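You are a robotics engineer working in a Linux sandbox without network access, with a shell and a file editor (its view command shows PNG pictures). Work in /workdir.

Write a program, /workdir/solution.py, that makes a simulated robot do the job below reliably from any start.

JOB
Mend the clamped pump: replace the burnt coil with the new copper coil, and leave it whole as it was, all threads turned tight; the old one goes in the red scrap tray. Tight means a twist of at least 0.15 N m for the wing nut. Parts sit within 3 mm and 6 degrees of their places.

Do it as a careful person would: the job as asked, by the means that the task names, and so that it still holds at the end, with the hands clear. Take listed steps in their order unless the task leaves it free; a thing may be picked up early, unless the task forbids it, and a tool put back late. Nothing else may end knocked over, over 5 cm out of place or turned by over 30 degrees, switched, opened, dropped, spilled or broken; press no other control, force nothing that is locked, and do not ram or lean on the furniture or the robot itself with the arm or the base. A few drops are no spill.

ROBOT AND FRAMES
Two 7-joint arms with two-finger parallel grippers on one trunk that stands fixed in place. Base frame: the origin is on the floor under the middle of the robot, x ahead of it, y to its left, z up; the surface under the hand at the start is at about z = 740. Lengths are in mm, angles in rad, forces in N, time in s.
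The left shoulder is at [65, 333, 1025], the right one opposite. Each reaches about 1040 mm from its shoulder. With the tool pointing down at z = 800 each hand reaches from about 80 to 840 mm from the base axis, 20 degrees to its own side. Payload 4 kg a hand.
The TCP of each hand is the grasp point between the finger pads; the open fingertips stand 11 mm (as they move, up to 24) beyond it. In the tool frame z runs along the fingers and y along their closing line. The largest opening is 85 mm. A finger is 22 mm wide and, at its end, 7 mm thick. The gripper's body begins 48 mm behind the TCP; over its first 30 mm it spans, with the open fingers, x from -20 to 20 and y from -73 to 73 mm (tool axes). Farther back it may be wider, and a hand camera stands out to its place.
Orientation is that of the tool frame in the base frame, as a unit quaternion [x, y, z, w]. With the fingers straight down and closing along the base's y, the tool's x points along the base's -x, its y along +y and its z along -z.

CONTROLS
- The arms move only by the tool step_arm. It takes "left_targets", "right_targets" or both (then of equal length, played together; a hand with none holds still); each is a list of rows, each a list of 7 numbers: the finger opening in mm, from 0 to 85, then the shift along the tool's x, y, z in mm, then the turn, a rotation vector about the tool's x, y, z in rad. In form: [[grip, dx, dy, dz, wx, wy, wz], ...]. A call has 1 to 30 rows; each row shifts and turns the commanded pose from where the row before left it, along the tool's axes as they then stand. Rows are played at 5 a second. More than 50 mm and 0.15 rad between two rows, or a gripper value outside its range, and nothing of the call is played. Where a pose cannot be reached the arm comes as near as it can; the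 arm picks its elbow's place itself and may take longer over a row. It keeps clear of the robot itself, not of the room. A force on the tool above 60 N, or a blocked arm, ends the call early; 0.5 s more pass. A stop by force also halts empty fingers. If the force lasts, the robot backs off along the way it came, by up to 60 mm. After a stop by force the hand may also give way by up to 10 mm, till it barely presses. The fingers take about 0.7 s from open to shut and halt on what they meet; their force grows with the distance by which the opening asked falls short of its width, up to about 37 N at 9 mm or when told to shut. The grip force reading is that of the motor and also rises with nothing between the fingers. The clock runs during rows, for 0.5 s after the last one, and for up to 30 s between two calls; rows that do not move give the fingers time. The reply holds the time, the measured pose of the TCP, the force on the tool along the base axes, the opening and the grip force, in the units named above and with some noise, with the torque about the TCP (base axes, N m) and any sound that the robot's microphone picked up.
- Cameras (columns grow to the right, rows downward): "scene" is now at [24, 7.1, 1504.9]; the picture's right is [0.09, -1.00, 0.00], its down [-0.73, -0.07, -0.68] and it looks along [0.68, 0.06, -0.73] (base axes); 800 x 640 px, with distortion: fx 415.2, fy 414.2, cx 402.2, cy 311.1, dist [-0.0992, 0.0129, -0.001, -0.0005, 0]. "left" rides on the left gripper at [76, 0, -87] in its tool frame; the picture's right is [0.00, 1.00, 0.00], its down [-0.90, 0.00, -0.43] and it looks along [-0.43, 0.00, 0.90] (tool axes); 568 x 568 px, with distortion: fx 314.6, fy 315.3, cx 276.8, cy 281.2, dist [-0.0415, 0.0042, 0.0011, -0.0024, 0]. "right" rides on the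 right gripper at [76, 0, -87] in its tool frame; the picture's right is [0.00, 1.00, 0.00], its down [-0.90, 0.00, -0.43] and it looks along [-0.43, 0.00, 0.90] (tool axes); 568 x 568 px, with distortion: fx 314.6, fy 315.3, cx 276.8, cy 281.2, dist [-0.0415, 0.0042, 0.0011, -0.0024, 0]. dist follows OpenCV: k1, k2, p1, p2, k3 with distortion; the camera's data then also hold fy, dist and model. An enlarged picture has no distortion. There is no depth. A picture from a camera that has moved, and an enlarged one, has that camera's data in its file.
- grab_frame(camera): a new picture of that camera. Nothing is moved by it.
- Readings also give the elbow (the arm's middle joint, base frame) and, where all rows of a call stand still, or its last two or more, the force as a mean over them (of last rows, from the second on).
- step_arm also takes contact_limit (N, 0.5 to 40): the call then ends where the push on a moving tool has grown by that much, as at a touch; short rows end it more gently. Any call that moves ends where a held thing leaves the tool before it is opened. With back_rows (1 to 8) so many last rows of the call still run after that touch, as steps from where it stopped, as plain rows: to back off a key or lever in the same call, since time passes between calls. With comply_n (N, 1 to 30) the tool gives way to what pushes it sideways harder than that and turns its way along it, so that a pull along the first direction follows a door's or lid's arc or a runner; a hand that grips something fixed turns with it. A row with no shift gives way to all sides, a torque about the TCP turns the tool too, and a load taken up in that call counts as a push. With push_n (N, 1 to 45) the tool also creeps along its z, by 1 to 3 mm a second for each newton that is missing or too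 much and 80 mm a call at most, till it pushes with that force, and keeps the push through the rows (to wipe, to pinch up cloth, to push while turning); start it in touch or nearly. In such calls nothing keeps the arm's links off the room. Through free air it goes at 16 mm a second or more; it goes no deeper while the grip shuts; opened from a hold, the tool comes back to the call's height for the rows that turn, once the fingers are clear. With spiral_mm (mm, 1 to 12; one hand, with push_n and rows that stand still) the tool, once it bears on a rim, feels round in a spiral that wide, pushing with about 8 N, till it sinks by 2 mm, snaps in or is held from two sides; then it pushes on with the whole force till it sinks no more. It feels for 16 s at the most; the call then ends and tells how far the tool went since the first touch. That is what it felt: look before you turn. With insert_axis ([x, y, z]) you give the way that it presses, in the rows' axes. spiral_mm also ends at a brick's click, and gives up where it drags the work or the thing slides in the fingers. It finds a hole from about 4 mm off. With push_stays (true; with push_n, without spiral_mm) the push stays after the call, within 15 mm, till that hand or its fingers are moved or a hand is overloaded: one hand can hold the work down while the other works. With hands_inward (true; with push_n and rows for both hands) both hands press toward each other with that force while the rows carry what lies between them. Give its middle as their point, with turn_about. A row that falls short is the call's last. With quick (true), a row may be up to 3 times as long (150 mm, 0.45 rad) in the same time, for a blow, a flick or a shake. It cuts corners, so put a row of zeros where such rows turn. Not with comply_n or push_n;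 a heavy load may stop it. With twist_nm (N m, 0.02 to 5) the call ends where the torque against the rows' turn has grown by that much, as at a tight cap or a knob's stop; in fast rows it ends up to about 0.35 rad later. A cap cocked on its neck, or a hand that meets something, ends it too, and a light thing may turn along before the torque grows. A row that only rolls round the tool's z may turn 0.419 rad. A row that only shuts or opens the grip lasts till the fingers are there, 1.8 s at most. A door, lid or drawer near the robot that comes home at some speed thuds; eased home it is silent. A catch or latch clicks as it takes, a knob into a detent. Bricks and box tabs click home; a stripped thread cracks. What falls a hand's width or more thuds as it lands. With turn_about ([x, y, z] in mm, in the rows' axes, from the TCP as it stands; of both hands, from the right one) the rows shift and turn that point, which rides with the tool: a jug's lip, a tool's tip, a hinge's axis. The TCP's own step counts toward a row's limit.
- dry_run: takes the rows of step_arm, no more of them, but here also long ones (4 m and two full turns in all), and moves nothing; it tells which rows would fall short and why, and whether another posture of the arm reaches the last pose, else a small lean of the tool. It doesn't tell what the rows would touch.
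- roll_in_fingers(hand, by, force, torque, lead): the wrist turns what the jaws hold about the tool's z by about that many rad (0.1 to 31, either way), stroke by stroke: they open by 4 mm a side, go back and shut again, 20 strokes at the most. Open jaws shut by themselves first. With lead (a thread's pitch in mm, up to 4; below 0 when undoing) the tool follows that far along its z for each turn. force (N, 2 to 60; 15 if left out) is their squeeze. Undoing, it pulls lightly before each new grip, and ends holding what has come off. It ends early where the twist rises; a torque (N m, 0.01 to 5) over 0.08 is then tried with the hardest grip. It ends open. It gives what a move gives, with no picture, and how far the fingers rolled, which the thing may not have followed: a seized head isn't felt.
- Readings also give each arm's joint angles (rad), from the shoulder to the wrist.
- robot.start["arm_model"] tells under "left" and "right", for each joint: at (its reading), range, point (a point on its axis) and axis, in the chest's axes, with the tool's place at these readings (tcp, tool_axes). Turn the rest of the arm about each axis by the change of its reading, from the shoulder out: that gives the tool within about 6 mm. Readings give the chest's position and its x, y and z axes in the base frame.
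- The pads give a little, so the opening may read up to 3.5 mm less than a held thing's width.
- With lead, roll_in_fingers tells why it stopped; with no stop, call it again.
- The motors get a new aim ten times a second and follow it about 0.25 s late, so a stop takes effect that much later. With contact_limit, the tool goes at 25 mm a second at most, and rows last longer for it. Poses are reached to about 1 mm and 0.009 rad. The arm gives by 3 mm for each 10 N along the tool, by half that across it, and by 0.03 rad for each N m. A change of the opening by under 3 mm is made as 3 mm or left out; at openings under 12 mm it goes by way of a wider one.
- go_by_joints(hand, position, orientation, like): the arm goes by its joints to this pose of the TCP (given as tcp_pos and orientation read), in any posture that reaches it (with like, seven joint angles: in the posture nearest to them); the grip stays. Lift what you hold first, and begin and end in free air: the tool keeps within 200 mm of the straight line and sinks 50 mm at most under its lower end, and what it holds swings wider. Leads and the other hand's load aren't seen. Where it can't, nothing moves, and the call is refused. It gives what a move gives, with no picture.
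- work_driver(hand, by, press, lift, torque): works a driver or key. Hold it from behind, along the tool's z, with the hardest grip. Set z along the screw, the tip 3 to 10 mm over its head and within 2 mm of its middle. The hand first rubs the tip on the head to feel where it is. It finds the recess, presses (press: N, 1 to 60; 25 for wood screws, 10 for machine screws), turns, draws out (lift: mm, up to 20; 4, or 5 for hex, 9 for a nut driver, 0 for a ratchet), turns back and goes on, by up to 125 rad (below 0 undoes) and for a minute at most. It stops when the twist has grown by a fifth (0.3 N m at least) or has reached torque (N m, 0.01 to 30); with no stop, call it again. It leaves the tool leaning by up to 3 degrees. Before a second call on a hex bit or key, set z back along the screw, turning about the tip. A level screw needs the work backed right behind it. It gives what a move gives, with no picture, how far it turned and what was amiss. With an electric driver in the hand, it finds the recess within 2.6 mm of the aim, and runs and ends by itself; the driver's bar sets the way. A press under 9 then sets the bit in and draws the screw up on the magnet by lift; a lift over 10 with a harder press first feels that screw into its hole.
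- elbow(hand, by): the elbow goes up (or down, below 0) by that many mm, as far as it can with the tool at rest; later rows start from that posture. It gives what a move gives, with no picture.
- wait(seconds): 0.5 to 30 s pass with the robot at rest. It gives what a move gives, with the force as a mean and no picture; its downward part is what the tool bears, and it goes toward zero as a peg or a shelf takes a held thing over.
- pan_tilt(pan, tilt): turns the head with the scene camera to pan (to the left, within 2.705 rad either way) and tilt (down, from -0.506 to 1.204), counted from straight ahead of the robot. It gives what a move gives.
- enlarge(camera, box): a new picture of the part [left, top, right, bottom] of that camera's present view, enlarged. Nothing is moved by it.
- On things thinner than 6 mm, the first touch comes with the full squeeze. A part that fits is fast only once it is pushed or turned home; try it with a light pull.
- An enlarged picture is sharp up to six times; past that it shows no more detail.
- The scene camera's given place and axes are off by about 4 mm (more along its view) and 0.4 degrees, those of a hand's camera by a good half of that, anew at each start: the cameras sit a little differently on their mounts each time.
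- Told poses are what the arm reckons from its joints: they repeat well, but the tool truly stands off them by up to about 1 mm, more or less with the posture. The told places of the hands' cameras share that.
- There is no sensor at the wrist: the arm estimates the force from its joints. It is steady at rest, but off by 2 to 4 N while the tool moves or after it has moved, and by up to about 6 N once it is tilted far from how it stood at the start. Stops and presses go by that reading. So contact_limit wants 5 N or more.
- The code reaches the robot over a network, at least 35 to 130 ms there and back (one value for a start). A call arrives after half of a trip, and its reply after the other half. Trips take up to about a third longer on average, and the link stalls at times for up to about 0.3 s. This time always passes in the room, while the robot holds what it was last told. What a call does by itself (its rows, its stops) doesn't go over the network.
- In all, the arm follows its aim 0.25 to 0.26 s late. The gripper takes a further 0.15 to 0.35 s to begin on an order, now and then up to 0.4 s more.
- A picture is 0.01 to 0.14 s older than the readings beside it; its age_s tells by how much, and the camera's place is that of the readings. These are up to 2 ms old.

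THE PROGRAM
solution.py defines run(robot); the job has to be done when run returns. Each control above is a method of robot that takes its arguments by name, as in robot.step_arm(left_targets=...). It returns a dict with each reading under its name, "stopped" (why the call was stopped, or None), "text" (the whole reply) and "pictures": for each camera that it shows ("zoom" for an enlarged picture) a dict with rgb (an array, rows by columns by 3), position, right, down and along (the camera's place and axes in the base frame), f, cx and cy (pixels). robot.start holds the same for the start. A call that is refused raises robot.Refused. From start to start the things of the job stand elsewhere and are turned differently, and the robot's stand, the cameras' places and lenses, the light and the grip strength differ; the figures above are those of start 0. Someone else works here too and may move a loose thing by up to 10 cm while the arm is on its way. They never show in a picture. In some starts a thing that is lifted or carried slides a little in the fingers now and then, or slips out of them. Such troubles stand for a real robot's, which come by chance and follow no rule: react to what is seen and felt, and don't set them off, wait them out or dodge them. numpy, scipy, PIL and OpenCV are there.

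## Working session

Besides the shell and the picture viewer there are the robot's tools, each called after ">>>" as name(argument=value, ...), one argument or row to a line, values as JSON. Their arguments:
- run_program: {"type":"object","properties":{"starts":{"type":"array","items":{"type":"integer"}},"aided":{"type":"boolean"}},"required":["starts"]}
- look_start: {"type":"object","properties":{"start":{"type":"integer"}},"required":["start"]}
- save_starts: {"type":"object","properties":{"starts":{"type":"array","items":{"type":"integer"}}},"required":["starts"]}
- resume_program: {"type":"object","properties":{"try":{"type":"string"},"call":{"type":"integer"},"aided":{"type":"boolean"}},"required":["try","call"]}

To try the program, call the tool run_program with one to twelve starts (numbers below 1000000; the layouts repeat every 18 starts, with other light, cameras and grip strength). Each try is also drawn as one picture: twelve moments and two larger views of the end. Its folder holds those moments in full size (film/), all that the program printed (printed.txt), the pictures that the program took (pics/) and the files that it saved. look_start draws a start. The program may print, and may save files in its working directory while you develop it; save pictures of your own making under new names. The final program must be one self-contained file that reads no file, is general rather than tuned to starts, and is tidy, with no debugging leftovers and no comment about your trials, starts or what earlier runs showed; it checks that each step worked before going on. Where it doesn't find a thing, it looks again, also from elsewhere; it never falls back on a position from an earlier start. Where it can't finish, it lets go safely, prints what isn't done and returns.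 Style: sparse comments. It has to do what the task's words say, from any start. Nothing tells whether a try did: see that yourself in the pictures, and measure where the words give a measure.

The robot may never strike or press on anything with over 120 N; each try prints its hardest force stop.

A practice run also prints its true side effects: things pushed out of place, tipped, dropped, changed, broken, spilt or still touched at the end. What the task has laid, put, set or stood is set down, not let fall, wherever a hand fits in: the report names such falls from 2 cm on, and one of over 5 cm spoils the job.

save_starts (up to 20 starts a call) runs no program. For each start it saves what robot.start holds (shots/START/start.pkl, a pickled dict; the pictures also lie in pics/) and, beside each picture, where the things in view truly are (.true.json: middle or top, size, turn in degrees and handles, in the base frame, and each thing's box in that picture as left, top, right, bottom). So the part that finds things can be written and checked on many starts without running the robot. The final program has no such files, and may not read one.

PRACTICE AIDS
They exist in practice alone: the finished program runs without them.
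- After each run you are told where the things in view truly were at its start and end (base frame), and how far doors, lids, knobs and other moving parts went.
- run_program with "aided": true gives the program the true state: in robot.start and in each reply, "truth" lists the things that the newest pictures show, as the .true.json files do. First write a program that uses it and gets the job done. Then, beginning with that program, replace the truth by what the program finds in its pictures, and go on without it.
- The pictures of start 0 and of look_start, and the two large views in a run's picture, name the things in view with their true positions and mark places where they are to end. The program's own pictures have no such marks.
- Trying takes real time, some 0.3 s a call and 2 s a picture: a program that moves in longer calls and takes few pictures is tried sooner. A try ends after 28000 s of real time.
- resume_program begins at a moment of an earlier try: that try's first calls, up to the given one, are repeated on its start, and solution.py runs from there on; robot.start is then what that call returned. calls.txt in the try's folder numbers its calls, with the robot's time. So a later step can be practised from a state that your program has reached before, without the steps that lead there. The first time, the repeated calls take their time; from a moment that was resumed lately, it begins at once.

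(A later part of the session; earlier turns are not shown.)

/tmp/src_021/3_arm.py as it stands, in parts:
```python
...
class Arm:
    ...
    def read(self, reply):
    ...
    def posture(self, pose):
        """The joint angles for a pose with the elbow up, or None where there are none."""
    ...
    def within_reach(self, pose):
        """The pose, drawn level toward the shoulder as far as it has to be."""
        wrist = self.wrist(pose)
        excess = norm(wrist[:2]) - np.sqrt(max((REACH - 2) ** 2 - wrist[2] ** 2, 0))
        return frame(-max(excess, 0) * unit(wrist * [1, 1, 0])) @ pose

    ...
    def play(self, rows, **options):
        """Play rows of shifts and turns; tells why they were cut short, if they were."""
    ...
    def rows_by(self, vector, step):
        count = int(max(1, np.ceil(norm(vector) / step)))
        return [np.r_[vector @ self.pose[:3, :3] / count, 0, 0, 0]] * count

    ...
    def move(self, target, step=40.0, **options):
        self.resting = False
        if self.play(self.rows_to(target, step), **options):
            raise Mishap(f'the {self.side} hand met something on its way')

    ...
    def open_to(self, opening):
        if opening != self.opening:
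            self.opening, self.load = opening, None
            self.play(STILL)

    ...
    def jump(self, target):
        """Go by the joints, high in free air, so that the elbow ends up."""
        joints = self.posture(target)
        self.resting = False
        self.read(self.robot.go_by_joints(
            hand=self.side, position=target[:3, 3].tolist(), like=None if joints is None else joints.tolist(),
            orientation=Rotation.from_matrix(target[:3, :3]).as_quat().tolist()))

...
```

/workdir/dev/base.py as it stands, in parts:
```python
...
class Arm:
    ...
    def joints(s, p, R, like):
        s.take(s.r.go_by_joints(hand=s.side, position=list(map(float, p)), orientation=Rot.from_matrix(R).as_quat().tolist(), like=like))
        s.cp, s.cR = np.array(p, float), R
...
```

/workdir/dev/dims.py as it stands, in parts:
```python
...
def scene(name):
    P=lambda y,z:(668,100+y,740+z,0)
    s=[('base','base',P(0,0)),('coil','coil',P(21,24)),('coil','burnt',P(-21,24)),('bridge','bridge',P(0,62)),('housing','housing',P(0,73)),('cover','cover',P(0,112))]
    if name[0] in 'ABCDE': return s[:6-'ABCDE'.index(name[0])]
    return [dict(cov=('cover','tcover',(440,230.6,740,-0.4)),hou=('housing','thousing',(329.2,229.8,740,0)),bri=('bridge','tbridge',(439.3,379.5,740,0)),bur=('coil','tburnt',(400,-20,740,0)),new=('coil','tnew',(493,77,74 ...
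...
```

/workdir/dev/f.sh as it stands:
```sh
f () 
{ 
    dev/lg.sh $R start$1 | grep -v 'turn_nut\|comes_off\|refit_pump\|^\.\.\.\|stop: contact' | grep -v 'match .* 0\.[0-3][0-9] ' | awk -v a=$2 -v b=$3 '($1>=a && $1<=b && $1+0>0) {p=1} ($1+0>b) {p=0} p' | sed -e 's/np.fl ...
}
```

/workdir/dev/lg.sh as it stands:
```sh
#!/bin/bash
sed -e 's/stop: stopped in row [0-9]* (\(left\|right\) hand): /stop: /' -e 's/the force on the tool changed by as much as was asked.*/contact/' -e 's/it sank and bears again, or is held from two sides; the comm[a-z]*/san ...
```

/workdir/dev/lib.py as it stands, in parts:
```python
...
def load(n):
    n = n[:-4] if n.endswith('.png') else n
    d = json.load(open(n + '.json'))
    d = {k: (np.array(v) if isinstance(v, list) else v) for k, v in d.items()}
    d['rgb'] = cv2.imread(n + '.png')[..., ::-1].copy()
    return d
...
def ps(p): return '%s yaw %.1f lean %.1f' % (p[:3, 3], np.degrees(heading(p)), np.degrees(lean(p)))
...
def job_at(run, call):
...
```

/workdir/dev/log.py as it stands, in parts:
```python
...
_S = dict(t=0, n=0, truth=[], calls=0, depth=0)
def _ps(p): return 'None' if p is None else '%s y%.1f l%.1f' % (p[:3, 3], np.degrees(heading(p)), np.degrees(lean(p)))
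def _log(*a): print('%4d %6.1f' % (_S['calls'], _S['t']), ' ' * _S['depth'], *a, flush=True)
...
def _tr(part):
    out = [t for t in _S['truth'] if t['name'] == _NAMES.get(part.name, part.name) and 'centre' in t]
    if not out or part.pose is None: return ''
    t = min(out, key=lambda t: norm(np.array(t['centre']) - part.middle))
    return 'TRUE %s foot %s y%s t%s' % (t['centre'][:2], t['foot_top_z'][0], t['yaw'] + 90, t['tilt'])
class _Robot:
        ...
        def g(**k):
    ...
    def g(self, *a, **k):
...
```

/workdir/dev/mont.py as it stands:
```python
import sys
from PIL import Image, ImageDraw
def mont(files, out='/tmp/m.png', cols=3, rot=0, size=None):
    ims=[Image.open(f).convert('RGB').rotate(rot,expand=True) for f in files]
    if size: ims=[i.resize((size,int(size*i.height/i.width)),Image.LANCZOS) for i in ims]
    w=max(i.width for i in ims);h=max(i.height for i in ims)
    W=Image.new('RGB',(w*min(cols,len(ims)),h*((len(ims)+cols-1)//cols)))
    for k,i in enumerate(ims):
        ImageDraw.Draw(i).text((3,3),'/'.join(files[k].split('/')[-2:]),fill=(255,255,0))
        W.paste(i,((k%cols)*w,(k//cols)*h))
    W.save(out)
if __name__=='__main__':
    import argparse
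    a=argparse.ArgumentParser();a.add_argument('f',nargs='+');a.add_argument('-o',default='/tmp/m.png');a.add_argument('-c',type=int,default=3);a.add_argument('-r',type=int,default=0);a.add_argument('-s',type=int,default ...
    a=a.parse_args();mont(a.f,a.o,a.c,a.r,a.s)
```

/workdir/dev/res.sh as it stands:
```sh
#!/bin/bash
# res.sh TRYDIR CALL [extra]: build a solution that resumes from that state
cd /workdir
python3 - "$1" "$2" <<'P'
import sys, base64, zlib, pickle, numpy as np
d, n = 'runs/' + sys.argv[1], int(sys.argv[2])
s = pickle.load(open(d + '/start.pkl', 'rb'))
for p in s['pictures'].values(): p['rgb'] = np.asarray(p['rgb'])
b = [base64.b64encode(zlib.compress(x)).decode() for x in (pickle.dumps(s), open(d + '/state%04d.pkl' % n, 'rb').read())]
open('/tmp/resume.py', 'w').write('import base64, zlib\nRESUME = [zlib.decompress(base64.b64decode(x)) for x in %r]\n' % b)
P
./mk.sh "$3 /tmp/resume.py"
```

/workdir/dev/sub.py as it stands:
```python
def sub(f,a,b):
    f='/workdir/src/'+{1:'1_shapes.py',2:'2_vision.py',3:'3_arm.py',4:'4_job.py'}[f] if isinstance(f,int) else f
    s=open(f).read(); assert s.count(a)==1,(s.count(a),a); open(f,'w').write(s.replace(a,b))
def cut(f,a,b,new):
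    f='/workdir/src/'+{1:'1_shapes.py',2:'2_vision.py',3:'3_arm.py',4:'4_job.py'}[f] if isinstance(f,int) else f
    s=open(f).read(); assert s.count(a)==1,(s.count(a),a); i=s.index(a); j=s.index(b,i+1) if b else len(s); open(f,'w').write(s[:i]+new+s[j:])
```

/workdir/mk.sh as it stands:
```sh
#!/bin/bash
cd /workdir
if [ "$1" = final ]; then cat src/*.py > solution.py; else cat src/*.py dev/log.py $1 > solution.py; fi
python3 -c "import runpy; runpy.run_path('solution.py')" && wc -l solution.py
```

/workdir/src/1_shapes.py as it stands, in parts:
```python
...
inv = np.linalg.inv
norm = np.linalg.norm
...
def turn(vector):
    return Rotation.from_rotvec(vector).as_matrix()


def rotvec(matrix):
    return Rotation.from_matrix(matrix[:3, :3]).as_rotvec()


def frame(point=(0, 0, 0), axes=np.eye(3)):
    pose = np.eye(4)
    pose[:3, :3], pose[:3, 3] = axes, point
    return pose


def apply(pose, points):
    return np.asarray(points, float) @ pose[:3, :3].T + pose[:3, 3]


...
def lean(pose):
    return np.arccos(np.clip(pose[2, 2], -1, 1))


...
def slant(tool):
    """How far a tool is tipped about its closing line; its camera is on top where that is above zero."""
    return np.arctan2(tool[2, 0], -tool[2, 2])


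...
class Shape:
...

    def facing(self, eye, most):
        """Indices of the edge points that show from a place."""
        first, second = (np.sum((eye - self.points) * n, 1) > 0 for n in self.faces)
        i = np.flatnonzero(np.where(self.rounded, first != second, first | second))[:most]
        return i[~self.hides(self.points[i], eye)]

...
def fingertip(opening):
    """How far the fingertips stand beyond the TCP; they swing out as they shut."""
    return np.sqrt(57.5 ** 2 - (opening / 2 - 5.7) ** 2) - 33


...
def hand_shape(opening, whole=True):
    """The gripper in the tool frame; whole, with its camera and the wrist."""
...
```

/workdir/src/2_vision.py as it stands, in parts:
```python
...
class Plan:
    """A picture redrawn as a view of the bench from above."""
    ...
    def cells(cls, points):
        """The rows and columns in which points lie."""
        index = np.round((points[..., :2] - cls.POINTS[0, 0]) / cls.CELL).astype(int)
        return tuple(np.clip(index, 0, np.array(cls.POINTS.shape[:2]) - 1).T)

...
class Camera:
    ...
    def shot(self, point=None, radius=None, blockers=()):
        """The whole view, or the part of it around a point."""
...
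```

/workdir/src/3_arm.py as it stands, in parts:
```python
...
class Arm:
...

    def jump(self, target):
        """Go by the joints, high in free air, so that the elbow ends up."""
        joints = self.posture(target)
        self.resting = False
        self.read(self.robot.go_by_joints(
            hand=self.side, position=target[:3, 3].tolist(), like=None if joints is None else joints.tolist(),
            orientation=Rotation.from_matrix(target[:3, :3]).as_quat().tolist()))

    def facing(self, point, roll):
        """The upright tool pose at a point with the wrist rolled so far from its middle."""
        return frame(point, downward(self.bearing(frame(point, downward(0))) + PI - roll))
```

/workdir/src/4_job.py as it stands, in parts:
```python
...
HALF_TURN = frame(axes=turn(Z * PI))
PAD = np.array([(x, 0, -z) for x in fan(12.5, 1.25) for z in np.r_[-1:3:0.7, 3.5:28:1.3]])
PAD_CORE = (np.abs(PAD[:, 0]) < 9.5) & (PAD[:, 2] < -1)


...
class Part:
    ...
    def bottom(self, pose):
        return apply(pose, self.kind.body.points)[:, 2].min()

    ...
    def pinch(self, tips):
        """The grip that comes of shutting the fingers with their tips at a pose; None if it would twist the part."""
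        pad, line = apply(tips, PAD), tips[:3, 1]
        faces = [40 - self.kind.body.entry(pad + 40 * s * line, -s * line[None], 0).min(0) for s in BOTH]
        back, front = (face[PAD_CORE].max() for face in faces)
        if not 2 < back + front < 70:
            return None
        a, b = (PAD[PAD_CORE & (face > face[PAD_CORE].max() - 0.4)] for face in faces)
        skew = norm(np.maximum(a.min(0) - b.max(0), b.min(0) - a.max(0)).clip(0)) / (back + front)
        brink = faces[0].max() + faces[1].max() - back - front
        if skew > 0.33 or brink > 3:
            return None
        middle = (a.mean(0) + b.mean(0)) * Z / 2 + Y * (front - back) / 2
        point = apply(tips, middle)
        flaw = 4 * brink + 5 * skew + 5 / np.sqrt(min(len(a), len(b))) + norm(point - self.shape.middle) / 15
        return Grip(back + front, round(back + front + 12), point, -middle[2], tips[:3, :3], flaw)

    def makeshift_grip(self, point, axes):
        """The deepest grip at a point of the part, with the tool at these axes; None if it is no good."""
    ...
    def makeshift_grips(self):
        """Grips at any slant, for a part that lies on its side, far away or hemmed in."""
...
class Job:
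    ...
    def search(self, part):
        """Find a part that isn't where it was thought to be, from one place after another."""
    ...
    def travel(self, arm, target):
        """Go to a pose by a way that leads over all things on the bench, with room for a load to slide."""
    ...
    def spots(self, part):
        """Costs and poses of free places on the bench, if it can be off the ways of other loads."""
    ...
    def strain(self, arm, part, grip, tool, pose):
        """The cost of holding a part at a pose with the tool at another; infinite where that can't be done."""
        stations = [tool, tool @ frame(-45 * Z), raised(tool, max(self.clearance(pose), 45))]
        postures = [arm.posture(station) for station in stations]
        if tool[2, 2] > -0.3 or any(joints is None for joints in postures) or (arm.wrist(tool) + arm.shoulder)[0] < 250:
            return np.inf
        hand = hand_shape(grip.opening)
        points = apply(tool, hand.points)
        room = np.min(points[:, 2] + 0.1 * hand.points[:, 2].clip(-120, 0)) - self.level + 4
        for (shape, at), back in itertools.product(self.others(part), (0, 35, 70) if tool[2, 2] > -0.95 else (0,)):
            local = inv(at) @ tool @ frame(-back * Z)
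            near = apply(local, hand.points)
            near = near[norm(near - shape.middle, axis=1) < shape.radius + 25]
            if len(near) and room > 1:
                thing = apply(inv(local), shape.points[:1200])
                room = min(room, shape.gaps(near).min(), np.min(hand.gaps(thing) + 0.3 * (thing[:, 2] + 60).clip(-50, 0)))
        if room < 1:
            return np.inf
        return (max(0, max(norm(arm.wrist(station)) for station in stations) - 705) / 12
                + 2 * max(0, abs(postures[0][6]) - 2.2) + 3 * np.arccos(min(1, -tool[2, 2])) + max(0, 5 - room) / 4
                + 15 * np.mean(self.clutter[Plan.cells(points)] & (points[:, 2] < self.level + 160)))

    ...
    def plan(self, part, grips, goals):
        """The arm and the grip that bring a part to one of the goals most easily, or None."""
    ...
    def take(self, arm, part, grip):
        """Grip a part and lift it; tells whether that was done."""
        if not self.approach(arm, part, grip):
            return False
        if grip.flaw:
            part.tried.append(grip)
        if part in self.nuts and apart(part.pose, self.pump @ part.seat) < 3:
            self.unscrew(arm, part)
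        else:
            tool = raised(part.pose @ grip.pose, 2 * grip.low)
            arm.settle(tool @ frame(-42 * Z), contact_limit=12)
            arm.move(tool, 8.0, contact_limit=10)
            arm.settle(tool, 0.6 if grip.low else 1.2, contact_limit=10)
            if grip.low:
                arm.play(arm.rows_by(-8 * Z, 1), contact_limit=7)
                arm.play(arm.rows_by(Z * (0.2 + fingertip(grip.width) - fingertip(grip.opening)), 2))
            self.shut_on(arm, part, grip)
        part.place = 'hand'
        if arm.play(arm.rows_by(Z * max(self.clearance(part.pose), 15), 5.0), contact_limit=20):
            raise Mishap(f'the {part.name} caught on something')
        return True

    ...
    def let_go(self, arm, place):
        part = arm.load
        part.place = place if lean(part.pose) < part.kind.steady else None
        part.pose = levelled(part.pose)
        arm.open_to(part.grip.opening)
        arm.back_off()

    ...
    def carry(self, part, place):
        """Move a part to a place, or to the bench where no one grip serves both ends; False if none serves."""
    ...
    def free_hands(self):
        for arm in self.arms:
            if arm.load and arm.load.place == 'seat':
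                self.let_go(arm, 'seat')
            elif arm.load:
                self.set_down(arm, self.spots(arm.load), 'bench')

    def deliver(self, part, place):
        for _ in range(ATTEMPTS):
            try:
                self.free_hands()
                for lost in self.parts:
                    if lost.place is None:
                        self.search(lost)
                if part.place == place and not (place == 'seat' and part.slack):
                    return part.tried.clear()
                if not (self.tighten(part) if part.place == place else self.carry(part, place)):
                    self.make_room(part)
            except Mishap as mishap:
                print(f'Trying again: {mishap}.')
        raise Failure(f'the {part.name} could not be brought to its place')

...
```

```bash
cd /workdir; cat > dev/exp.py <<'E'

# ==== dev: watch the grip on a lying nut
_p0 = Arm.play
def _vplay(self, rows, **o):
    r = _p0(self, rows, **o)
    job = _S['job']; nut = job.nuts[0]
    if _S.get('verbose') and self.pose[2, 3] < job.level + 60:
        low = apply(self.pose, hand_shape(round(self.width), False).points)[:, 2].min() - job.level
        out = [t for t in _S['truth'] if t['name'] == 'wing nut' and 'centre' in t]
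        t = min(out, key=lambda t: norm(np.array(t['centre']) - nut.middle)) if out else {}
        _log('   play', o, 'tcp', self.pose[:3, 3], 'w', self.width, 'lowest %.1f' % low, t.get('centre'), t.get('yaw'), t.get('tilt'))
    return r
Arm.play = _vplay
_sh = Job.shut_on
def _vshut(self, arm, part, grip):
    def snap(tag):
        for cam in (arm.camera, self.scene):
            s = cam.shot(part.middle, 35); cv2.imwrite('x%04d_%s.jpg' % (_S['calls'], tag), s.rgb[..., ::-1])
    want = part.pose @ grip.pose
    _log('   tool error', (inv(want) @ arm.pose)[:3, 3], 'base', (arm.pose - want)[:3, 3], np.degrees(rotvec(inv(want) @ arm.pose)))
    snap('open'); arm.open_to(0.0); snap('shut')
    return _sh(self, arm, part, grip)
Job.shut_on = _vshut
def _exp(self):
    part = self.nuts[0]; _S['verbose'] = 1
    for n in range(4):
        try:
            self.free_hands()
            if part.place is None: self.search(part)
            if lean(part.pose) < 0.05: break
            self.carry(part, 'bench')
        except Mishap as m: print('Trying again:', m)
Job.steps = lambda self: [('exp', functools.partial(_exp, self))]
E
ls runs/024_start2/state*; dev/res.sh 024_start2 353 dev/exp.py
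```

```text
runs/024_start2/state0012.pkl
runs/024_start2/state0122.pkl
runs/024_start2/state0138.pkl
runs/024_start2/state0165.pkl
runs/024_start2/state0181.pkl
runs/024_start2/state0201.pkl
runs/024_start2/state0218.pkl
runs/024_start2/state0228.pkl
runs/024_start2/state0253.pkl
runs/024_start2/state0266.pkl
runs/024_start2/state0290.pkl
runs/024_start2/state0308.pkl
runs/024_start2/state0318.pkl
runs/024_start2/state0332.pkl
runs/024_start2/state0353.pkl
runs/024_start2/state0375.pkl
runs/024_start2/state0385.pkl
runs/024_start2/state0401.pkl
runs/024_start2/state0417.pkl
runs/024_start2/state0440.pkl
runs/024_start2/state0470.pkl
runs/024_start2/state0481.pkl
runs/024_start2/state0502.pkl
runs/024_start2/state0507.pkl
1778 solution.py
```

>>> resume_program(
  try="024_start2",
  call=353,
  aided=true,
)

```text
start 2: the program ran to its end; ended at 828 s after 67 calls; force stops 0; side effects: none; picture: runs/025_start2/film.png
truly, at the start (base frame, mm): copper coil middle [668.0, 121.0, 783.0], turned -90.0 degrees; new copper coil middle [479.0, 10.0, 759.0], turned 64.0 degrees; terminal bridge middle [668.0, 100.0, 807.0], turned -90.0 degrees; rotor housing middle [668.0, 100.0, 833.0], turned -90.0 degrees; seal ring middle [668.0, 100.0, 848.0], turned -90.0 degrees; volute cover middle [654.0, 100.0, 875.0], turned -90.0 degrees; wing nut middle [668.0, 153.0, 867.0], turned -90.0 degrees; wing nut middle [668.0, 47.0, 867.0], turned -90.0 degrees; burnt coil middle [668.0, 79.0, 783.0], turned -90.0 degrees; red scrap tray top [728.0, -120.0, 744.0], turned -90.0 degrees
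truly, at the end (base frame, mm): copper coil middle [668.0, 121.0, 783.0], turned -90.0 degrees; new copper coil middle [479.0, 10.0, 759.0], turned 64.0 degrees; terminal bridge middle [668.0, 100.0, 807.0], turned -90.0 degrees; rotor housing middle [668.0, 100.0, 833.0], turned -90.0 degrees; seal ring middle [668.0, 100.0, 848.0], turned -90.0 degrees; volute cover middle [654.0, 100.0, 875.0], turned -90.0 degrees; wing nut middle [668.0, 153.0, 867.0], turned -90.0 degrees; wing nut middle [497.0, 174.0, 749.0], turned -135.0 degrees; burnt coil middle [668.0, 79.0, 783.0], turned -90.0 degrees; red scrap tray top [728.0, -120.0, 744.0], turned -90.0 degrees; rotor middle [688.0, 410.0, 824.0], turned -89.0 degrees; thumb nut middle [576.0, 473.0, 759.0], turned -90.0 degrees; fan capacitor middle [756.0, 403.0, 767.0], turned -90.0 degrees; link plug middle [688.0, 465.0, 766.0], turned -90.0 degrees; yellow wound pole middle [756.0, 455.0, 777.0], turned -90.0 degrees; thumb nut middle [576.0, 523.0, 759.0], turned -90.0 degrees
```

```bash
cd /workdir; dev/lg.sh 025 start2 | grep -v '^$' | cut -c1-200; ls runs/025_start2/x*; python3 dev/mont.py $(ls runs/025_start2/x* | head -8) -c 4 -s 450
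```

```text
 353 0.0 search right wing nut
 358 715.3 match NUT 0.29 (tint 0.95) [555.3 252.3 739.9] y173.2 l0.0
 358 715.3 match NUT 0.32 (tint 0.96) [555.1 252. 740.3] y173.5 l2.8
 358 715.3 match NUT 0.72 (tint 0.97) [553.4 248.1 749.9] y166.7 l118.0
 358 715.3 search right wing nut -> bench [553.4 248.1 749.9] y-13.3 l118.0 TRUE [556.0, 255.0] foot 735.0 y-15.0 t120
 358 715.3 plan right wing nut -> 456 128 left w29.9 flaw 2.9 low 1 slant -29 roll 0 -> lean 23
 358 715.3 take left right wing nut
 362 734.4 match NUT 0.81 (tint 0.80) [553.4 247.1 749.8] y-14.2 l120.8
 362 734.4 look left right wing nut -> True [553.6 248.1 750.6] y-14.2 l120.8 TRUE [556.0, 255.0] foot 735.0 y-15.0 t120
 364 738.9 play {'contact_limit': 10} tcp [557.5 264.9 766.7] w 42.0 lowest 1.5 [556.0, 255.0, 746.0] -105.0 120
 365 739.7 play {'contact_limit': 10} tcp [557.8 265. 768.5] w 42.0 lowest 3.2 [556.0, 255.0, 746.0] -105.0 120
 366 740.5 play {'contact_limit': 10} tcp [558.1 266.4 768.5] w 42.0 lowest 3.2 [556.0, 255.0, 746.0] -105.0 120
 367 741.3 play {'contact_limit': 10} tcp [557.8 265. 767.3] w 42.0 lowest 2.2 [556.0, 255.0, 746.0] -105.0 120
 368 742.1 play {'contact_limit': 10} tcp [557.8 265. 768.3] w 42.0 lowest 3.0 [556.0, 255.0, 746.0] -105.0 120
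 369 744.5 stop: contact
 369 744.5 play {'contact_limit': 7} tcp [558.1 264.9 765. ] w 42.0 lowest -0.2 [556.0, 255.0, 746.0] -105.0 120
 370 745.3 play {} tcp [558.1 264.8 766.2] w 42.0 lowest 1.0 [556.0, 255.0, 746.0] -105.0 120
 370 745.3 tool error [-0.6 0.5 -0. ] base [ 0.4 -0.6 0.3] [0. 0. 0.1]
 373 747.5 play {} tcp [558.1 264.9 766.3] w 30.8 lowest 0.1 [556.0, 255.0, 746.0] -105.0 121
 375 747.5 shut_on left right wing nut -> 30.8 [558.1 264.9 766.3] j [-0.2 0.9 -0.1 1.5 -0.6 1. -0.8] TRUE [556.0, 255.0] foot 736.0 y-15.0 t121
 376 749.0 play {'contact_limit': 20} tcp [557.5 264.9 781.5] w 30.8 lowest 15.3 [556.0, 255.0, 761.0] -105.0 121
 376 749.0 set_down left bench
 379 758.1 play {} tcp [583.9 -88.8 798.1] w 30.8 lowest 38.4 [599.0, -75.0, 791.0] 45.0 23
 379 758.1 look_at_load left -> True slid [ 0. -0. 0.] [0. 0. 0.] [596.6 -76.8 782.4] y-44.7 l23.5 TRUE [599.0, -75.0] foot 780.0 y135.0 t23
 380 759.4 stop: the held thing left the tool; the commanded pose is now the 
 380 759.4 TRUE SLIDE right wing nut [-26.1 -0.8 0.9] tilt 120 foot 735.0
Trying again: the right wing nut slipped out of the fingers
 380 759.4 search right wing nut
 381 761.2 play {} tcp [584.6 -89.2 777.9] w 85.2 lowest 23.3 [593.0, -81.0, 746.0] 42.0 120
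 385 767.1 match NUT 0.27 (tint 0.95) [594.9 -77.6 739.9] y128.6 l0.0
 385 767.1 match NUT 0.24 (tint 0.93) [594.9 -77.8 739.8] y128.8 l1.7
 385 767.1 match NUT 0.69 (tint 0.91) [598.9 -74.7 750.2] y-47.3 l120.3
 385 767.1 search right wing nut -> bench [598.9 -74.7 750.2] y-47.3 l120.3 TRUE [593.0, -81.0] foot 735.0 y132.0 t120
 385 767.1 plan right wing nut -> 448 128 left w30.0 flaw 3.8 low 1 slant -43 roll 0 -> lean 17
 385 767.1 take left right wing nut
 389 785.9 match NUT 0.84 (tint 0.65) [601.1 -73.2 749.8] y-47.9 l119.7
 389 785.9 look left right wing nut -> True [600.5 -73.8 750.2] y-47.9 l119.7 TRUE [593.0, -81.0] foot 735.0 y132.0 t120
 390 788.1 play {'contact_limit': 12} tcp [ 562.6 -108.6 798.7] w 42.0 lowest 34.5 [593.0, -81.0, 746.0] 42.0 120
 391 788.9 play {'contact_limit': 12} tcp [ 561.5 -107.8 797.7] w 42.0 lowest 33.7 [593.0, -81.0, 746.0] 42.0 120
 392 789.7 play {'contact_limit': 12} tcp [ 561.9 -108.6 799.1] w 42.0 lowest 35.0 [593.0, -81.0, 746.0] 42.0 120
 393 790.5 play {'contact_limit': 12} tcp [ 561.6 -106.7 796.7] w 42.0 lowest 32.8 [593.0, -81.0, 746.0] 42.0 120
 394 792.8 play {'contact_limit': 10} tcp [583.2 -90. 768.1] w 42.0 lowest 4.2 [593.0, -81.0, 746.0] 42.0 120
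 395 793.6 play {'contact_limit': 10} tcp [582.7 -89.5 767.4] w 42.0 lowest 3.5 [593.0, -81.0, 746.0] 42.0 120
 396 794.4 play {'contact_limit': 10} tcp [583.9 -88.2 767. ] w 42.0 lowest 3.1 [593.0, -81.0, 746.0] 42.0 120
 397 795.2 play {'contact_limit': 10} tcp [582.8 -89.4 767.3] w 42.0 lowest 3.3 [593.0, -81.0, 746.0] 42.0 120
 398 796.0 play {'contact_limit': 10} tcp [582.9 -89.2 767. ] w 42.0 lowest 3.1 [593.0, -81.0, 746.0] 42.0 120
 399 798.5 stop: contact
 399 798.5 play {'contact_limit': 7} tcp [582.8 -89.7 763.7] w 42.0 lowest -0.2 [593.0, -81.0, 746.0] 42.0 120
 400 799.3 play {} tcp [582.9 -89.6 764.4] w 42.0 lowest 0.5 [593.0, -81.0, 746.0] 42.0 120
 400 799.3 tool error [ 0.8 -0.2 0.3] base [-0.2 -0.4 -0.8] [-0.2 -0.3 -0.2]
 403 801.2 play {} tcp [582.4 -89.6 765.8] w 30.8 lowest 1.0 [593.0, -80.0, 746.0] 41.0 120
 405 801.2 shut_on left right wing nut -> 30.8 [582.4 -89.6 765.8] j [ 1. 1.2 -0. 0.9 0.8 1.3 1.1] TRUE [593.0, -80.0] foot 735.0 y131.0 t120
 406 802.7 play {'contact_limit': 20} tcp [582.7 -89.9 779.8] w 30.8 lowest 15.0 [593.0, -81.0, 760.0] 41.0 120
 406 802.7 set_down left bench
 409 812.5 look_at_load left -> True slid [ 0. -0. 0.] [0. 0. 0.] [497.3 176.1 783.2] y-44.5 l17.2 TRUE [495.0, 174.0] foot 782.0 y-45.0 t17
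 410 814.3 TRUE MOVED rotor [-2. 4. 0. 0.] since 409
 410 814.3 play {'contact_limit': 8} tcp [511.5 188.9 770.5] w 30.8 lowest 9.3 [495.0, 173.0, 761.0] -135.0 17
 411 816.4 stop: contact
 411 816.4 TRUE MOVED rotor [0. 3. 0. 0.7] since 410
 411 816.4 play {'contact_limit': 5} tcp [511.3 188.7 761. ] w 30.8 lowest -0.2 [495.0, 172.0, 752.0] -135.0 17
 411 816.4 lower left 5 -> gap -0.2 off [-0.2 -0.2] TRUE [495.0, 172.0] foot 741.0 y-45.0 t17
 412 817.6 play {} tcp [511.3 188.7 760.9] w 42.5 lowest 0.3 [497.0, 174.0, 749.0] -135.0 0
 413 820.0 TRUE MOVED rotor [ 2. -7. 0. 0.] since 412
 413 820.0 play {} tcp [554.6 231.5 795.6] w 42.5 lowest 35.0 [497.0, 174.0, 749.0] -135.0 0
 413 820.0 let_go left bench -> Mz 0.50
 414 820.0 match NUT 0.87 (tint 0.51) [496.2 174.5 739.9] y-45.7 l0.0
 414 820.0 look left right wing nut -> True [496.2 174.5 739.9] y-45.7 l0.0 TRUE [497.0, 174.0] foot 740.0 y-45.0 t0
 420 828.0 END
runs/025_start2/x0371_open.jpg
runs/025_start2/x0372_open.jpg
runs/025_start2/x0374_shut.jpg
runs/025_start2/x0375_shut.jpg
runs/025_start2/x0401_open.jpg
runs/025_start2/x0402_open.jpg
runs/025_start2/x0404_shut.jpg
runs/025_start2/x0405_shut.jpg
```

View /tmp/m.png

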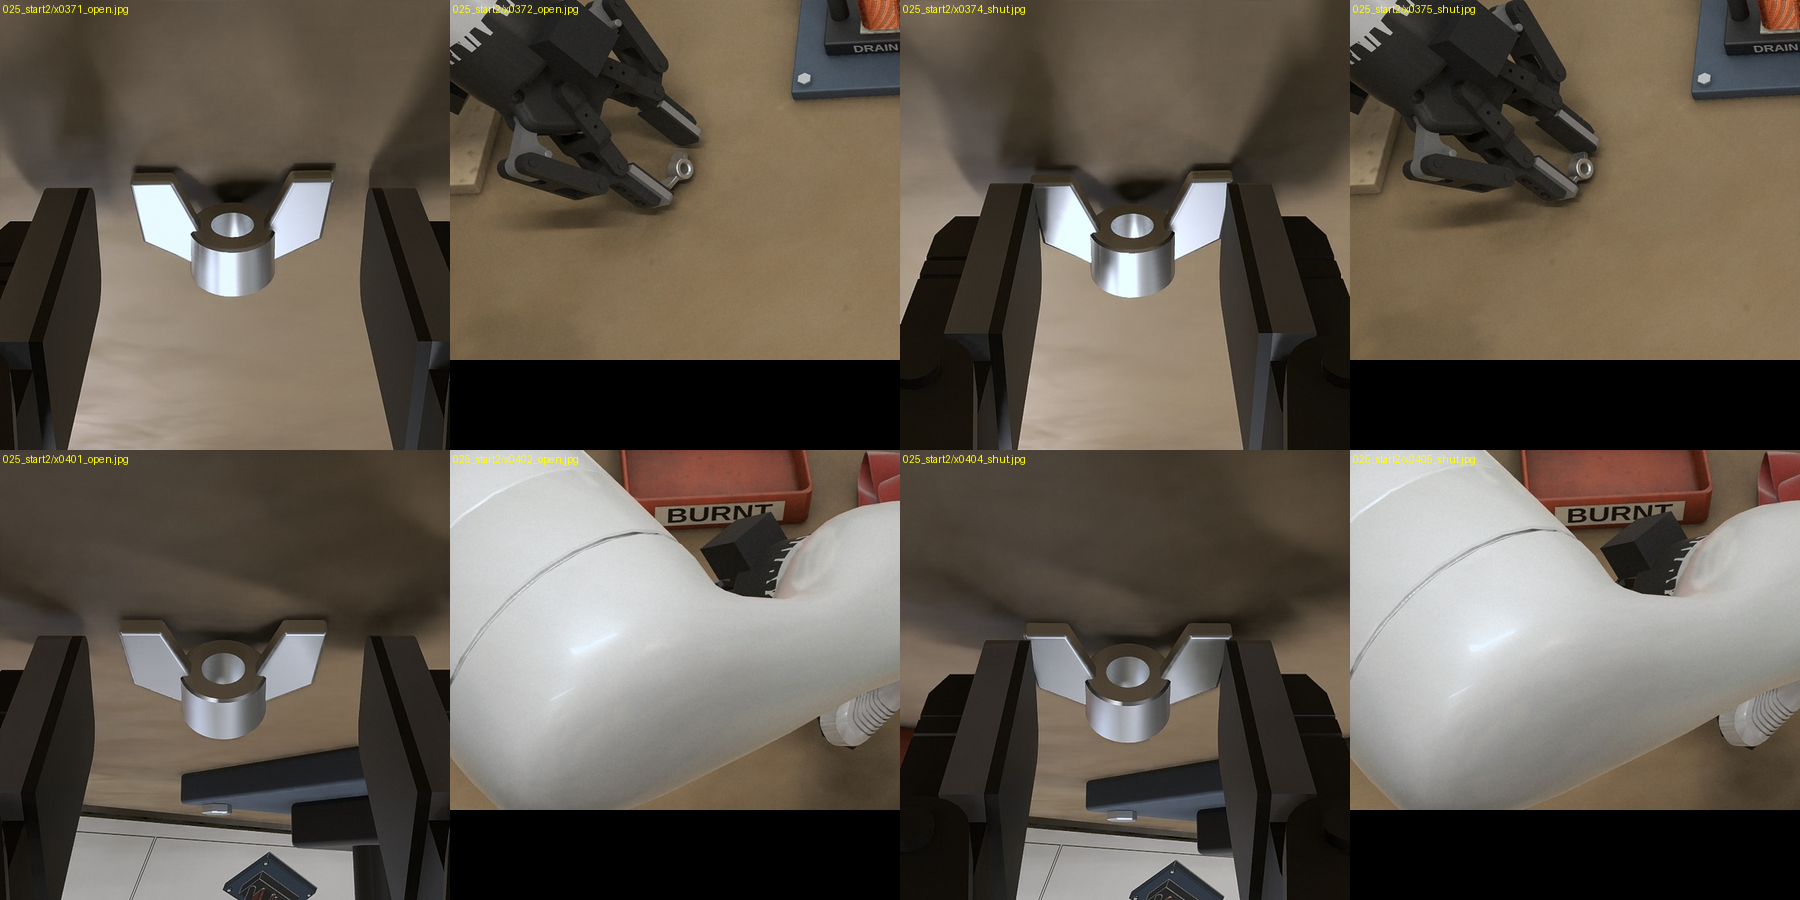

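```bash
cd /workdir; R=024; source dev/f.sh; f 8 446 515; dev/lg.sh 024 start8 | grep -i 'tray' | head; grep -n "tray" runs/024_start8/printed.txt | head -3; python3 - <<'E'
exec(open('/workdir/dev/lib.py').read())
job = job_at('024_start8', 448)
print(ps(job.tray.pose), ps(job.pump))
import json
for t in json.load(open(glob.glob('/workdir/shots/8/pics/*scene.true.json')[0])): print(t if isinstance(t,str) else {k:t[k] for k in t if k in('name','centre','top','size','yaw','foot_top_z')})
E
```

```text
448 match NUT 0.78 (tint 0.97) [700.7 26.8 744.4] y-165.7 l90.0
448 search right wing nut -> bench [700.7 26.8 744.4] y14.3 l90.0 TRUE [700.0, 35.0] foot 735.0 y267.0 t90
448 plan right wing nut -> 452 128 left w29.5 flaw 3.1 low 1 slant 29 roll 2 -> lean 27
448 take left right wing nut
452 match NUT 0.81 (tint 0.97) [700.1 25.6 741.3] y10.0 l95.1
452 look left right wing nut -> True [700.4 26.2 747.5] y10.0 l95.1 TRUE [700.0, 35.0] foot 735.0 y267.0 t90
Trying again: the left hand met something on its way
456 plan right wing nut -> 470 128 left w30.1 flaw 2.8 low 1 slant -14 roll -0 -> lean 23
456 take left right wing nut
461 match NUT 0.78 (tint 0.73) [700. 25.8 746.1] y15.4 l91.0
461 look left right wing nut -> True [700.2 26.4 746.9] y15.4 l91.0 TRUE [700.0, 35.0] foot 735.0 y267.0 t90
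Trying again: the left hand fell short of its aim
465 plan right wing nut -> 460 128 left w29.3 flaw 3.6 low 1 slant 29 roll 0 -> lean 28
465 take left right wing nut
470 match NUT 0.78 (tint 0.97) [700.3 25.9 739.7] y8.4 l90.2
470 look left right wing nut -> True [700.3 26.6 746.8] y8.4 l90.2 TRUE [700.0, 35.0] foot 735.0 y267.0 t90
Trying again: the left hand met something on its way
475 plan right wing nut -> 488 128 left w30.2 flaw 2.1 low 1 slant -29 roll -10 -> lean 17
475 take left right wing nut
481 match NUT 0.80 (tint 0.64) [700. 26.2 746.7] y16.2 l90.7
481 look left right wing nut -> True [700. 26.4 746.8] y16.2 l90.7 TRUE [700.0, 35.0] foot 735.0 y267.0 t90
Trying again: the left hand fell short of its aim
485 plan right wing nut -> 442 128 left w29.4 flaw 4.2 low 1 slant -29 roll -4 -> lean 17
485 take left right wing nut
490 match NUT 0.79 (tint 0.60) [700. 27. 746.6] y15.8 l90.5
490 look left right wing nut -> True [700. 27.2 746.8] y15.8 l90.5 TRUE [700.0, 35.0] foot 735.0 y267.0 t90
498 stop: the held thing left the tool; the commanded pose is now the 
Trying again: the fingers missed the right wing nut
500 plan right wing nut -> 438 128 left w29.4 flaw 4.3 low 1 slant 29 roll 4 -> lean 27
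500 take left right wing nut
504 look left right wing nut -> False [700. 27.2 746.8] y15.8 l90.5 TRUE [735.0, 3.0] foot 735.0 y11.0 t90
504 search right wing nut
513 match NUT 0.85 (tint 0.96) [745.2 5.5 747.8] y-60.0 l91.5
513 search right wing nut -> bench [745.2 5.5 747.8] y120.0 l91.5 TRUE [735.0, 3.0] foot 735.0 y11.0 t90
513 plan right wing nut -> 452 128 left w28.8 flaw 6.4 low 1 slant 14 roll 0 -> lean 51
513 take left right wing nut
 7 17.0 match TRAY 0.77 (tint 0.88) [681.6 -66.2 739.9] y89.9 l0.1
[681.63 -66.21 739.91] yaw 89.9 lean 0.1 [618.34 150.38 740.02] yaw 0.1 lean 0.0
time_s
things
```

```bash
cd /workdir; dev/lg.sh 024 start8 | awk '$1>=448 && $1<=600' | grep -v 'match' | cut -c1-170 | head -70; python3 - <<'E'
import json,glob
d=json.load(open(glob.glob('/workdir/shots/8/pics/*scene.true.json')[0]))
for t in d['things']: print({k:t[k] for k in t if k not in('box','handles')})
E
python3 dev/mont.py runs/024_start8/v0448.jpg runs/024_start8/v0452.jpg runs/024_start8/v0470.jpg runs/024_start8/film/08*.png -c 4 -s 480
```

```text
 448 909.5 search right wing nut -> bench [700.7 26.8 744.4] y14.3 l90.0 TRUE [700.0, 35.0] foot 735.0 y267.0 t90
 448 909.5 plan right wing nut -> 452 128 left w29.5 flaw 3.1 low 1 slant 29 roll 2 -> lean 27
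 448 909.5 take left right wing nut
 452 937.8 look left right wing nut -> True [700.4 26.2 747.5] y10.0 l95.1 TRUE [700.0, 35.0] foot 735.0 y267.0 t90
 456 943.3 stop: contact
 456 943.3 plan right wing nut -> 470 128 left w30.1 flaw 2.8 low 1 slant -14 roll -0 -> lean 23
 456 943.3 take left right wing nut
 461 957.9 look left right wing nut -> True [700.2 26.4 746.9] y15.4 l91.0 TRUE [700.0, 35.0] foot 735.0 y267.0 t90
 465 962.6 plan right wing nut -> 460 128 left w29.3 flaw 3.6 low 1 slant 29 roll 0 -> lean 28
 465 962.6 take left right wing nut
 470 977.9 look left right wing nut -> True [700.3 26.6 746.8] y8.4 l90.2 TRUE [700.0, 35.0] foot 735.0 y267.0 t90
 475 984.1 stop: contact
 475 984.1 plan right wing nut -> 488 128 left w30.2 flaw 2.1 low 1 slant -29 roll -10 -> lean 17
 475 984.1 take left right wing nut
 481 1000.5 look left right wing nut -> True [700. 26.4 746.8] y16.2 l90.7 TRUE [700.0, 35.0] foot 735.0 y267.0 t90
 485 1005.5 plan right wing nut -> 442 128 left w29.4 flaw 4.2 low 1 slant -29 roll -4 -> lean 17
 485 1005.5 take left right wing nut
 490 1016.5 look left right wing nut -> True [700. 27.2 746.8] y15.8 l90.5 TRUE [700.0, 35.0] foot 735.0 y267.0 t90
 498 1028.4 stop: the held thing left the tool; the commanded pose is now the 
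 500 1031.4 plan right wing nut -> 438 128 left w29.4 flaw 4.3 low 1 slant 29 roll 4 -> lean 27
 500 1031.4 take left right wing nut
 504 1045.3 look left right wing nut -> False [700. 27.2 746.8] y15.8 l90.5 TRUE [735.0, 3.0] foot 735.0 y11.0 t90
 504 1045.3 search right wing nut
 513 1051.8 search right wing nut -> bench [745.2 5.5 747.8] y120.0 l91.5 TRUE [735.0, 3.0] foot 735.0 y11.0 t90
 513 1051.8 plan right wing nut -> 452 128 left w28.8 flaw 6.4 low 1 slant 14 roll 0 -> lean 51
 513 1051.8 take left right wing nut
 518 1089.2 look left right wing nut -> True [745.1 5.4 746.8] y116.0 l90.1 TRUE [735.0, 3.0] foot 735.0 y11.0 t90
 528 1102.8 stop: contact
 532 1107.7 plan right wing nut -> 468 128 right w27.1 flaw 4.7 low 1 slant -14 roll -0 -> lean 80
 532 1107.7 take right right wing nut
 549 1139.7 calibrate right -> [618.4 150.2 739.7] y-0.1 l0.0 [ 0.9 0.2 -1. ] [ 1.7 1. -0.7]
 553 1146.7 look right right wing nut -> False [745.1 5.4 746.8] y116.0 l90.1 TRUE [730.0, 13.0] foot 735.0 y3.0 t90
 553 1146.7 search right wing nut
 558 1154.3 search right wing nut -> bench [739.4 13.6 746.2] y112.5 l91.1 TRUE [730.0, 13.0] foot 735.0 y3.0 t90
 558 1154.3 plan right wing nut -> 444 128 left w18.0 flaw 4.4 low 1 slant -43 roll 0 -> lean 91
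 558 1154.3 take left right wing nut
 566 1180.3 look left right wing nut -> True [739.5 14.7 746.4] y111.2 l89.5 TRUE [730.0, 13.0] foot 735.0 y3.0 t90
 575 1193.3 stop: the held thing left the tool; the commanded pose is now the 
 577 1196.3 plan right wing nut -> 454 128 left w18.1 flaw 3.9 low 1 slant 43 roll -0 -> lean 90
 577 1196.3 take left right wing nut
 581 1207.3 look left right wing nut -> False [739.5 14.7 746.4] y111.2 l89.5 TRUE [715.0, -7.0] foot 735.0 y94.0 t90
 581 1207.3 search right wing nut
 590 1213.8 search right wing nut -> bench [716.9 -15.4 745.7] y-13.7 l93.0 TRUE [715.0, -7.0] foot 735.0 y94.0 t90
 590 1213.8 STOOD after 9 in 317 s TRUE [715.0, -7.0] foot 735.0 y94.0 t90
 590 1213.8 plan right wing nut -> 2 128 None
 590 1213.8 END
{'name': 'copper coil', 'centre': [618.0, 171.0, 783.0], 'size': [34.0, 38.0, 38.0], 'yaw': -90.0, 'tilt': 0, 'foot_top_z': [764.0, 802.0]}
{'name': 'new copper coil', 'centre': [479.0, 5.0, 759.0], 'size': [34.0, 38.0, 38.0], 'yaw': -59.0, 'tilt': 0, 'foot_top_z': [740.0, 778.0]}
{'name': 'terminal bridge', 'centre': [618.0, 150.0, 807.0], 'size': [76.0, 46.0, 9.0], 'yaw': -90.0, 'tilt': 0, 'foot_top_z': [802.0, 811.0]}
{'name': 'rotor housing', 'centre': [618.0, 150.0, 833.0], 'size': [124.0, 56.0, 39.0], 'yaw': -90.0, 'tilt': 0, 'foot_top_z': [813.0, 852.0]}
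{'name': 'seal ring', 'centre': [618.0, 150.0, 848.0], 'size': [53.0, 53.0, 8.0], 'yaw': -90.0, 'tilt': 0, 'foot_top_z': [844.0, 852.0]}
{'name': 'volute cover', 'centre': [604.0, 150.0, 875.0], 'size': [124.0, 84.0, 46.0], 'yaw': -90.0, 'tilt': 0, 'foot_top_z': [852.0, 898.0]}
{'name': 'wing nut', 'centre': [618.0, 203.0, 867.0], 'size': [14.0, 31.0, 18.0], 'yaw': -90.0, 'tilt': 0, 'foot_top_z': [858.0, 876.0]}
{'name': 'wing nut', 'centre': [618.0, 97.0, 867.0], 'size': [14.0, 31.0, 18.0], 'yaw': -90.0, 'tilt': 0, 'foot_top_z': [858.0, 876.0]}
{'name': 'burnt coil', 'centre': [618.0, 129.0, 783.0], 'size': [34.0, 38.0, 38.0], 'yaw': -90.0, 'tilt': 0, 'foot_top_z': [764.0, 802.0]}
{'name': 'red scrap tray', 'top': [678.0, -70.0, 744.0], 'size': [120.0, 90.0], 'yaw': -90.0}
{'name': 'shop towel', 'centre': [618.0, -277.0, 759.0], 'corners': [[726.0, -308.0, 751.0], [682.0, -181.0, 744.0], [530.0, -251.0, 760.0], [561.0, -373.0, 743.0]], 'top_z': 799.0, 'own_corners': [[591.0, -244.0, 741.0], [561.0, -373.0, 743.0], [695.0, -323.0, 741.0], [605.0, -174.0, 741.0]], 'lies_open': 0.18}
{'name': 'red scrap tray', 'centre': [678.0, -70.0, 757.0], 'size': [130.0, 100.0, 35.0], 'yaw': -90.0, 'tilt': 0, 'foot_top_z': [740.0, 775.0]}
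```

View /tmp/m.png

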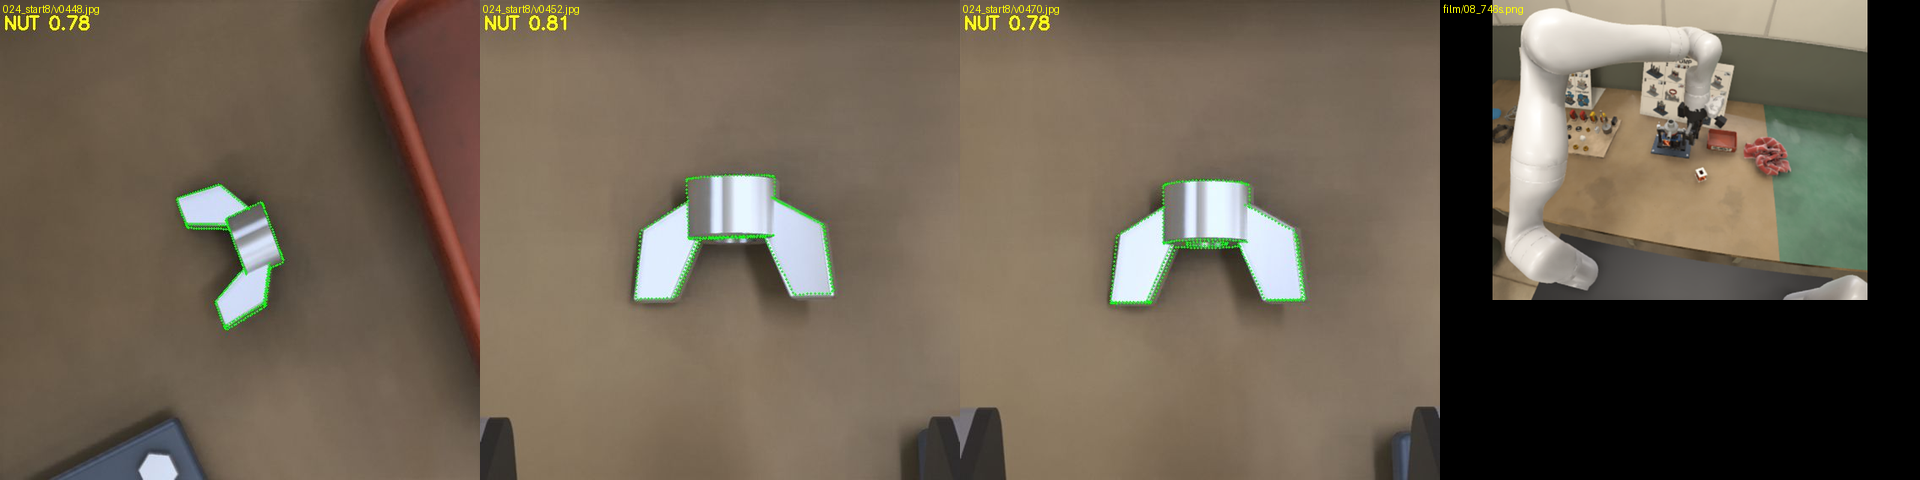

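```bash
cd /workdir; cp -r src /tmp/src_024; python3 - <<'E'
exec(open('/workdir/dev/sub.py').read())
sub(4, "PAD_CORE = (np.abs(PAD[:, 0]) < 9.5) & (PAD[:, 2] < -1)\n", "PAD_INSET = np.minimum(11 - np.abs(PAD[:, 0]), -PAD[:, 2])\nPAD_CORE = PAD_INSET > 1\n")
sub(4, "for z in np.r_[-1:3:0.7, 3.5:28:1.3]])", "for z in np.r_[-1:4:0.45, 4.5:28:1.3]])")
sub(4, """        middle = (a.mean(0) + b.mean(0)) * Z / 2 + Y * (front - back) / 2
        point = apply(tips, middle)
        flaw = 4 * brink + 5 * skew + 5 / np.sqrt(min(len(a), len(b))) + norm(point - self.shape.middle) / 15
""", """        middle = (a.mean(0) + b.mean(0)) * Z / 2 + Y * (front - back) / 2
        point = apply(tips, middle)
        inset = min(PAD_INSET[face > face[PAD_CORE].max() - 1.2].max() for face in faces)
        flaw = (4 * brink + 5 * skew + 10 / inset + 5 / np.sqrt(min(len(a), len(b)))
                + norm(point - self.shape.middle) / 15)
""")
sub(4, """                arm.play(arm.rows_by(-8 * Z, 1), contact_limit=7)
                arm.play(arm.rows_by(Z * (0.2 + fingertip(grip.width) - fingertip(grip.opening)), 2))
""", """                arm.play(arm.rows_by(-8 * Z, 1), contact_limit=7)
                arm.play(arm.rows_by(Z * max(0, fingertip(grip.width) - fingertip(grip.opening) - 1), 2))
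""")
sub(4, "+ 15 * np.mean(self.clutter[Plan.cells(points)] & (points[:, 2] < self.level + 160)))", "+ min(6, 60 * np.mean(self.clutter[Plan.cells(points)] & (points[:, 2] < self.level + 160))))")
cut(3, "    def jump(self, target):", "    def facing(", '''    def jump(self, target):
        """Go by the joints, high in free air, so that the elbow ends up; by rows where no such way is found."""
        target = self.within_reach(target)
        joints, self.resting = self.posture(target), False
        try:
            self.read(self.robot.go_by_joints(
                hand=self.side, position=target[:3, 3].tolist(), like=None if joints is None else joints.tolist(),
                orientation=Rotation.from_matrix(target[:3, :3]).as_quat().tolist()))
        except self.robot.Refused:
            self.move(target)

''')
sub(4, "            except Mishap as mishap:\n                print(f'Trying again", "            except (Mishap, self.robot.Refused) as mishap:\n                print(f'Trying again")
E
cat > dev/exp2.py <<'E'

# ==== dev: from which lean does a nut right itself
def _exp(self):
    part = self.nuts[0]
    for deg in (30, 35, 39, 43, 47):
        if part.place is None: self.search(part)
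        if lean(part.pose) > 0.1: break
        grips = [g for g in part.makeshift_grips() if g.width > 29 and abs(slant(part.pose @ g.pose) + 0.25) < 0.1]
        arm, grip = self.plan(part, grips, self.spots(part))
        self.take(arm, part, grip)
        tool = arm.facing(np.r_[520, -20, 800], 0.0) @ frame(axes=turn(Y * (np.radians(deg) - 0.25)))
        if abs(lean(tool @ part.in_hand) - np.radians(deg)) > 0.1: tool = arm.facing(np.r_[520, -20, 800], 0.0) @ frame(axes=turn(-Y * (np.radians(deg) - 0.25)))
        self.travel(arm, tool)
        arm.play(arm.rows_by(-Z * (part.bottom(part.pose) - self.level - 6), 10))
        arm.play(arm.rows_by(-Z * 12, 2.5), contact_limit=5)
        _log('RELEASE', deg, _ps(part.pose), _tr(part))
        self.let_go(arm, None)
        _log('AFTER', _tr(part))
Job.steps = lambda self: [('exp', functools.partial(_exp, self))]
E
dev/res.sh 024_start2 332 dev/exp2.py; cat /tmp/nut.py
```

```text
1770 solution.py
exec(open('/workdir/dev/lib.py').read())
job = job_at('023_start2', 597); nut = job.nuts[0]
for tilt, roll in [(90, 19.5), (90, -19.5), (120, 0), (180, 0), (44, 90)]:
  for yaw in (0, 70, 160, 250):
    nut.pose = job.standing(nut, frame((520, -100, 0), turn(Z * np.radians(yaw)) @ turn(X * np.radians(tilt)) @ turn(Z * np.radians(roll)))); nut.place = 'bench'
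    t = time.time(); grips = nut.makeshift_grips(); r = job.plan(nut, nut.kind.grips + grips, job.relays(nut, 'seat'))
    g = r[1]; tool = nut.pose @ g.pose
    tips = g.pose @ frame(Z * fingertip(g.width))
    print(tilt, roll, yaw, len(grips), r[0].side, 'w%.1f flaw %.1f low %d slant %.0f roll %.0f -> lean %.0f' % (g.width, g.flaw, g.low, np.degrees(slant(tool)), np.degrees(np.arcsin(tool[2, 1])), np.degrees(lean(nut.stance(inv(g.pose))))), 'pt', g.point, 'tips', tips[:3, 3], 'h %.1f' % ((nut.pose @ tips)[2, 3] - job.level), '%.1fs' % (time.time() - t))
```

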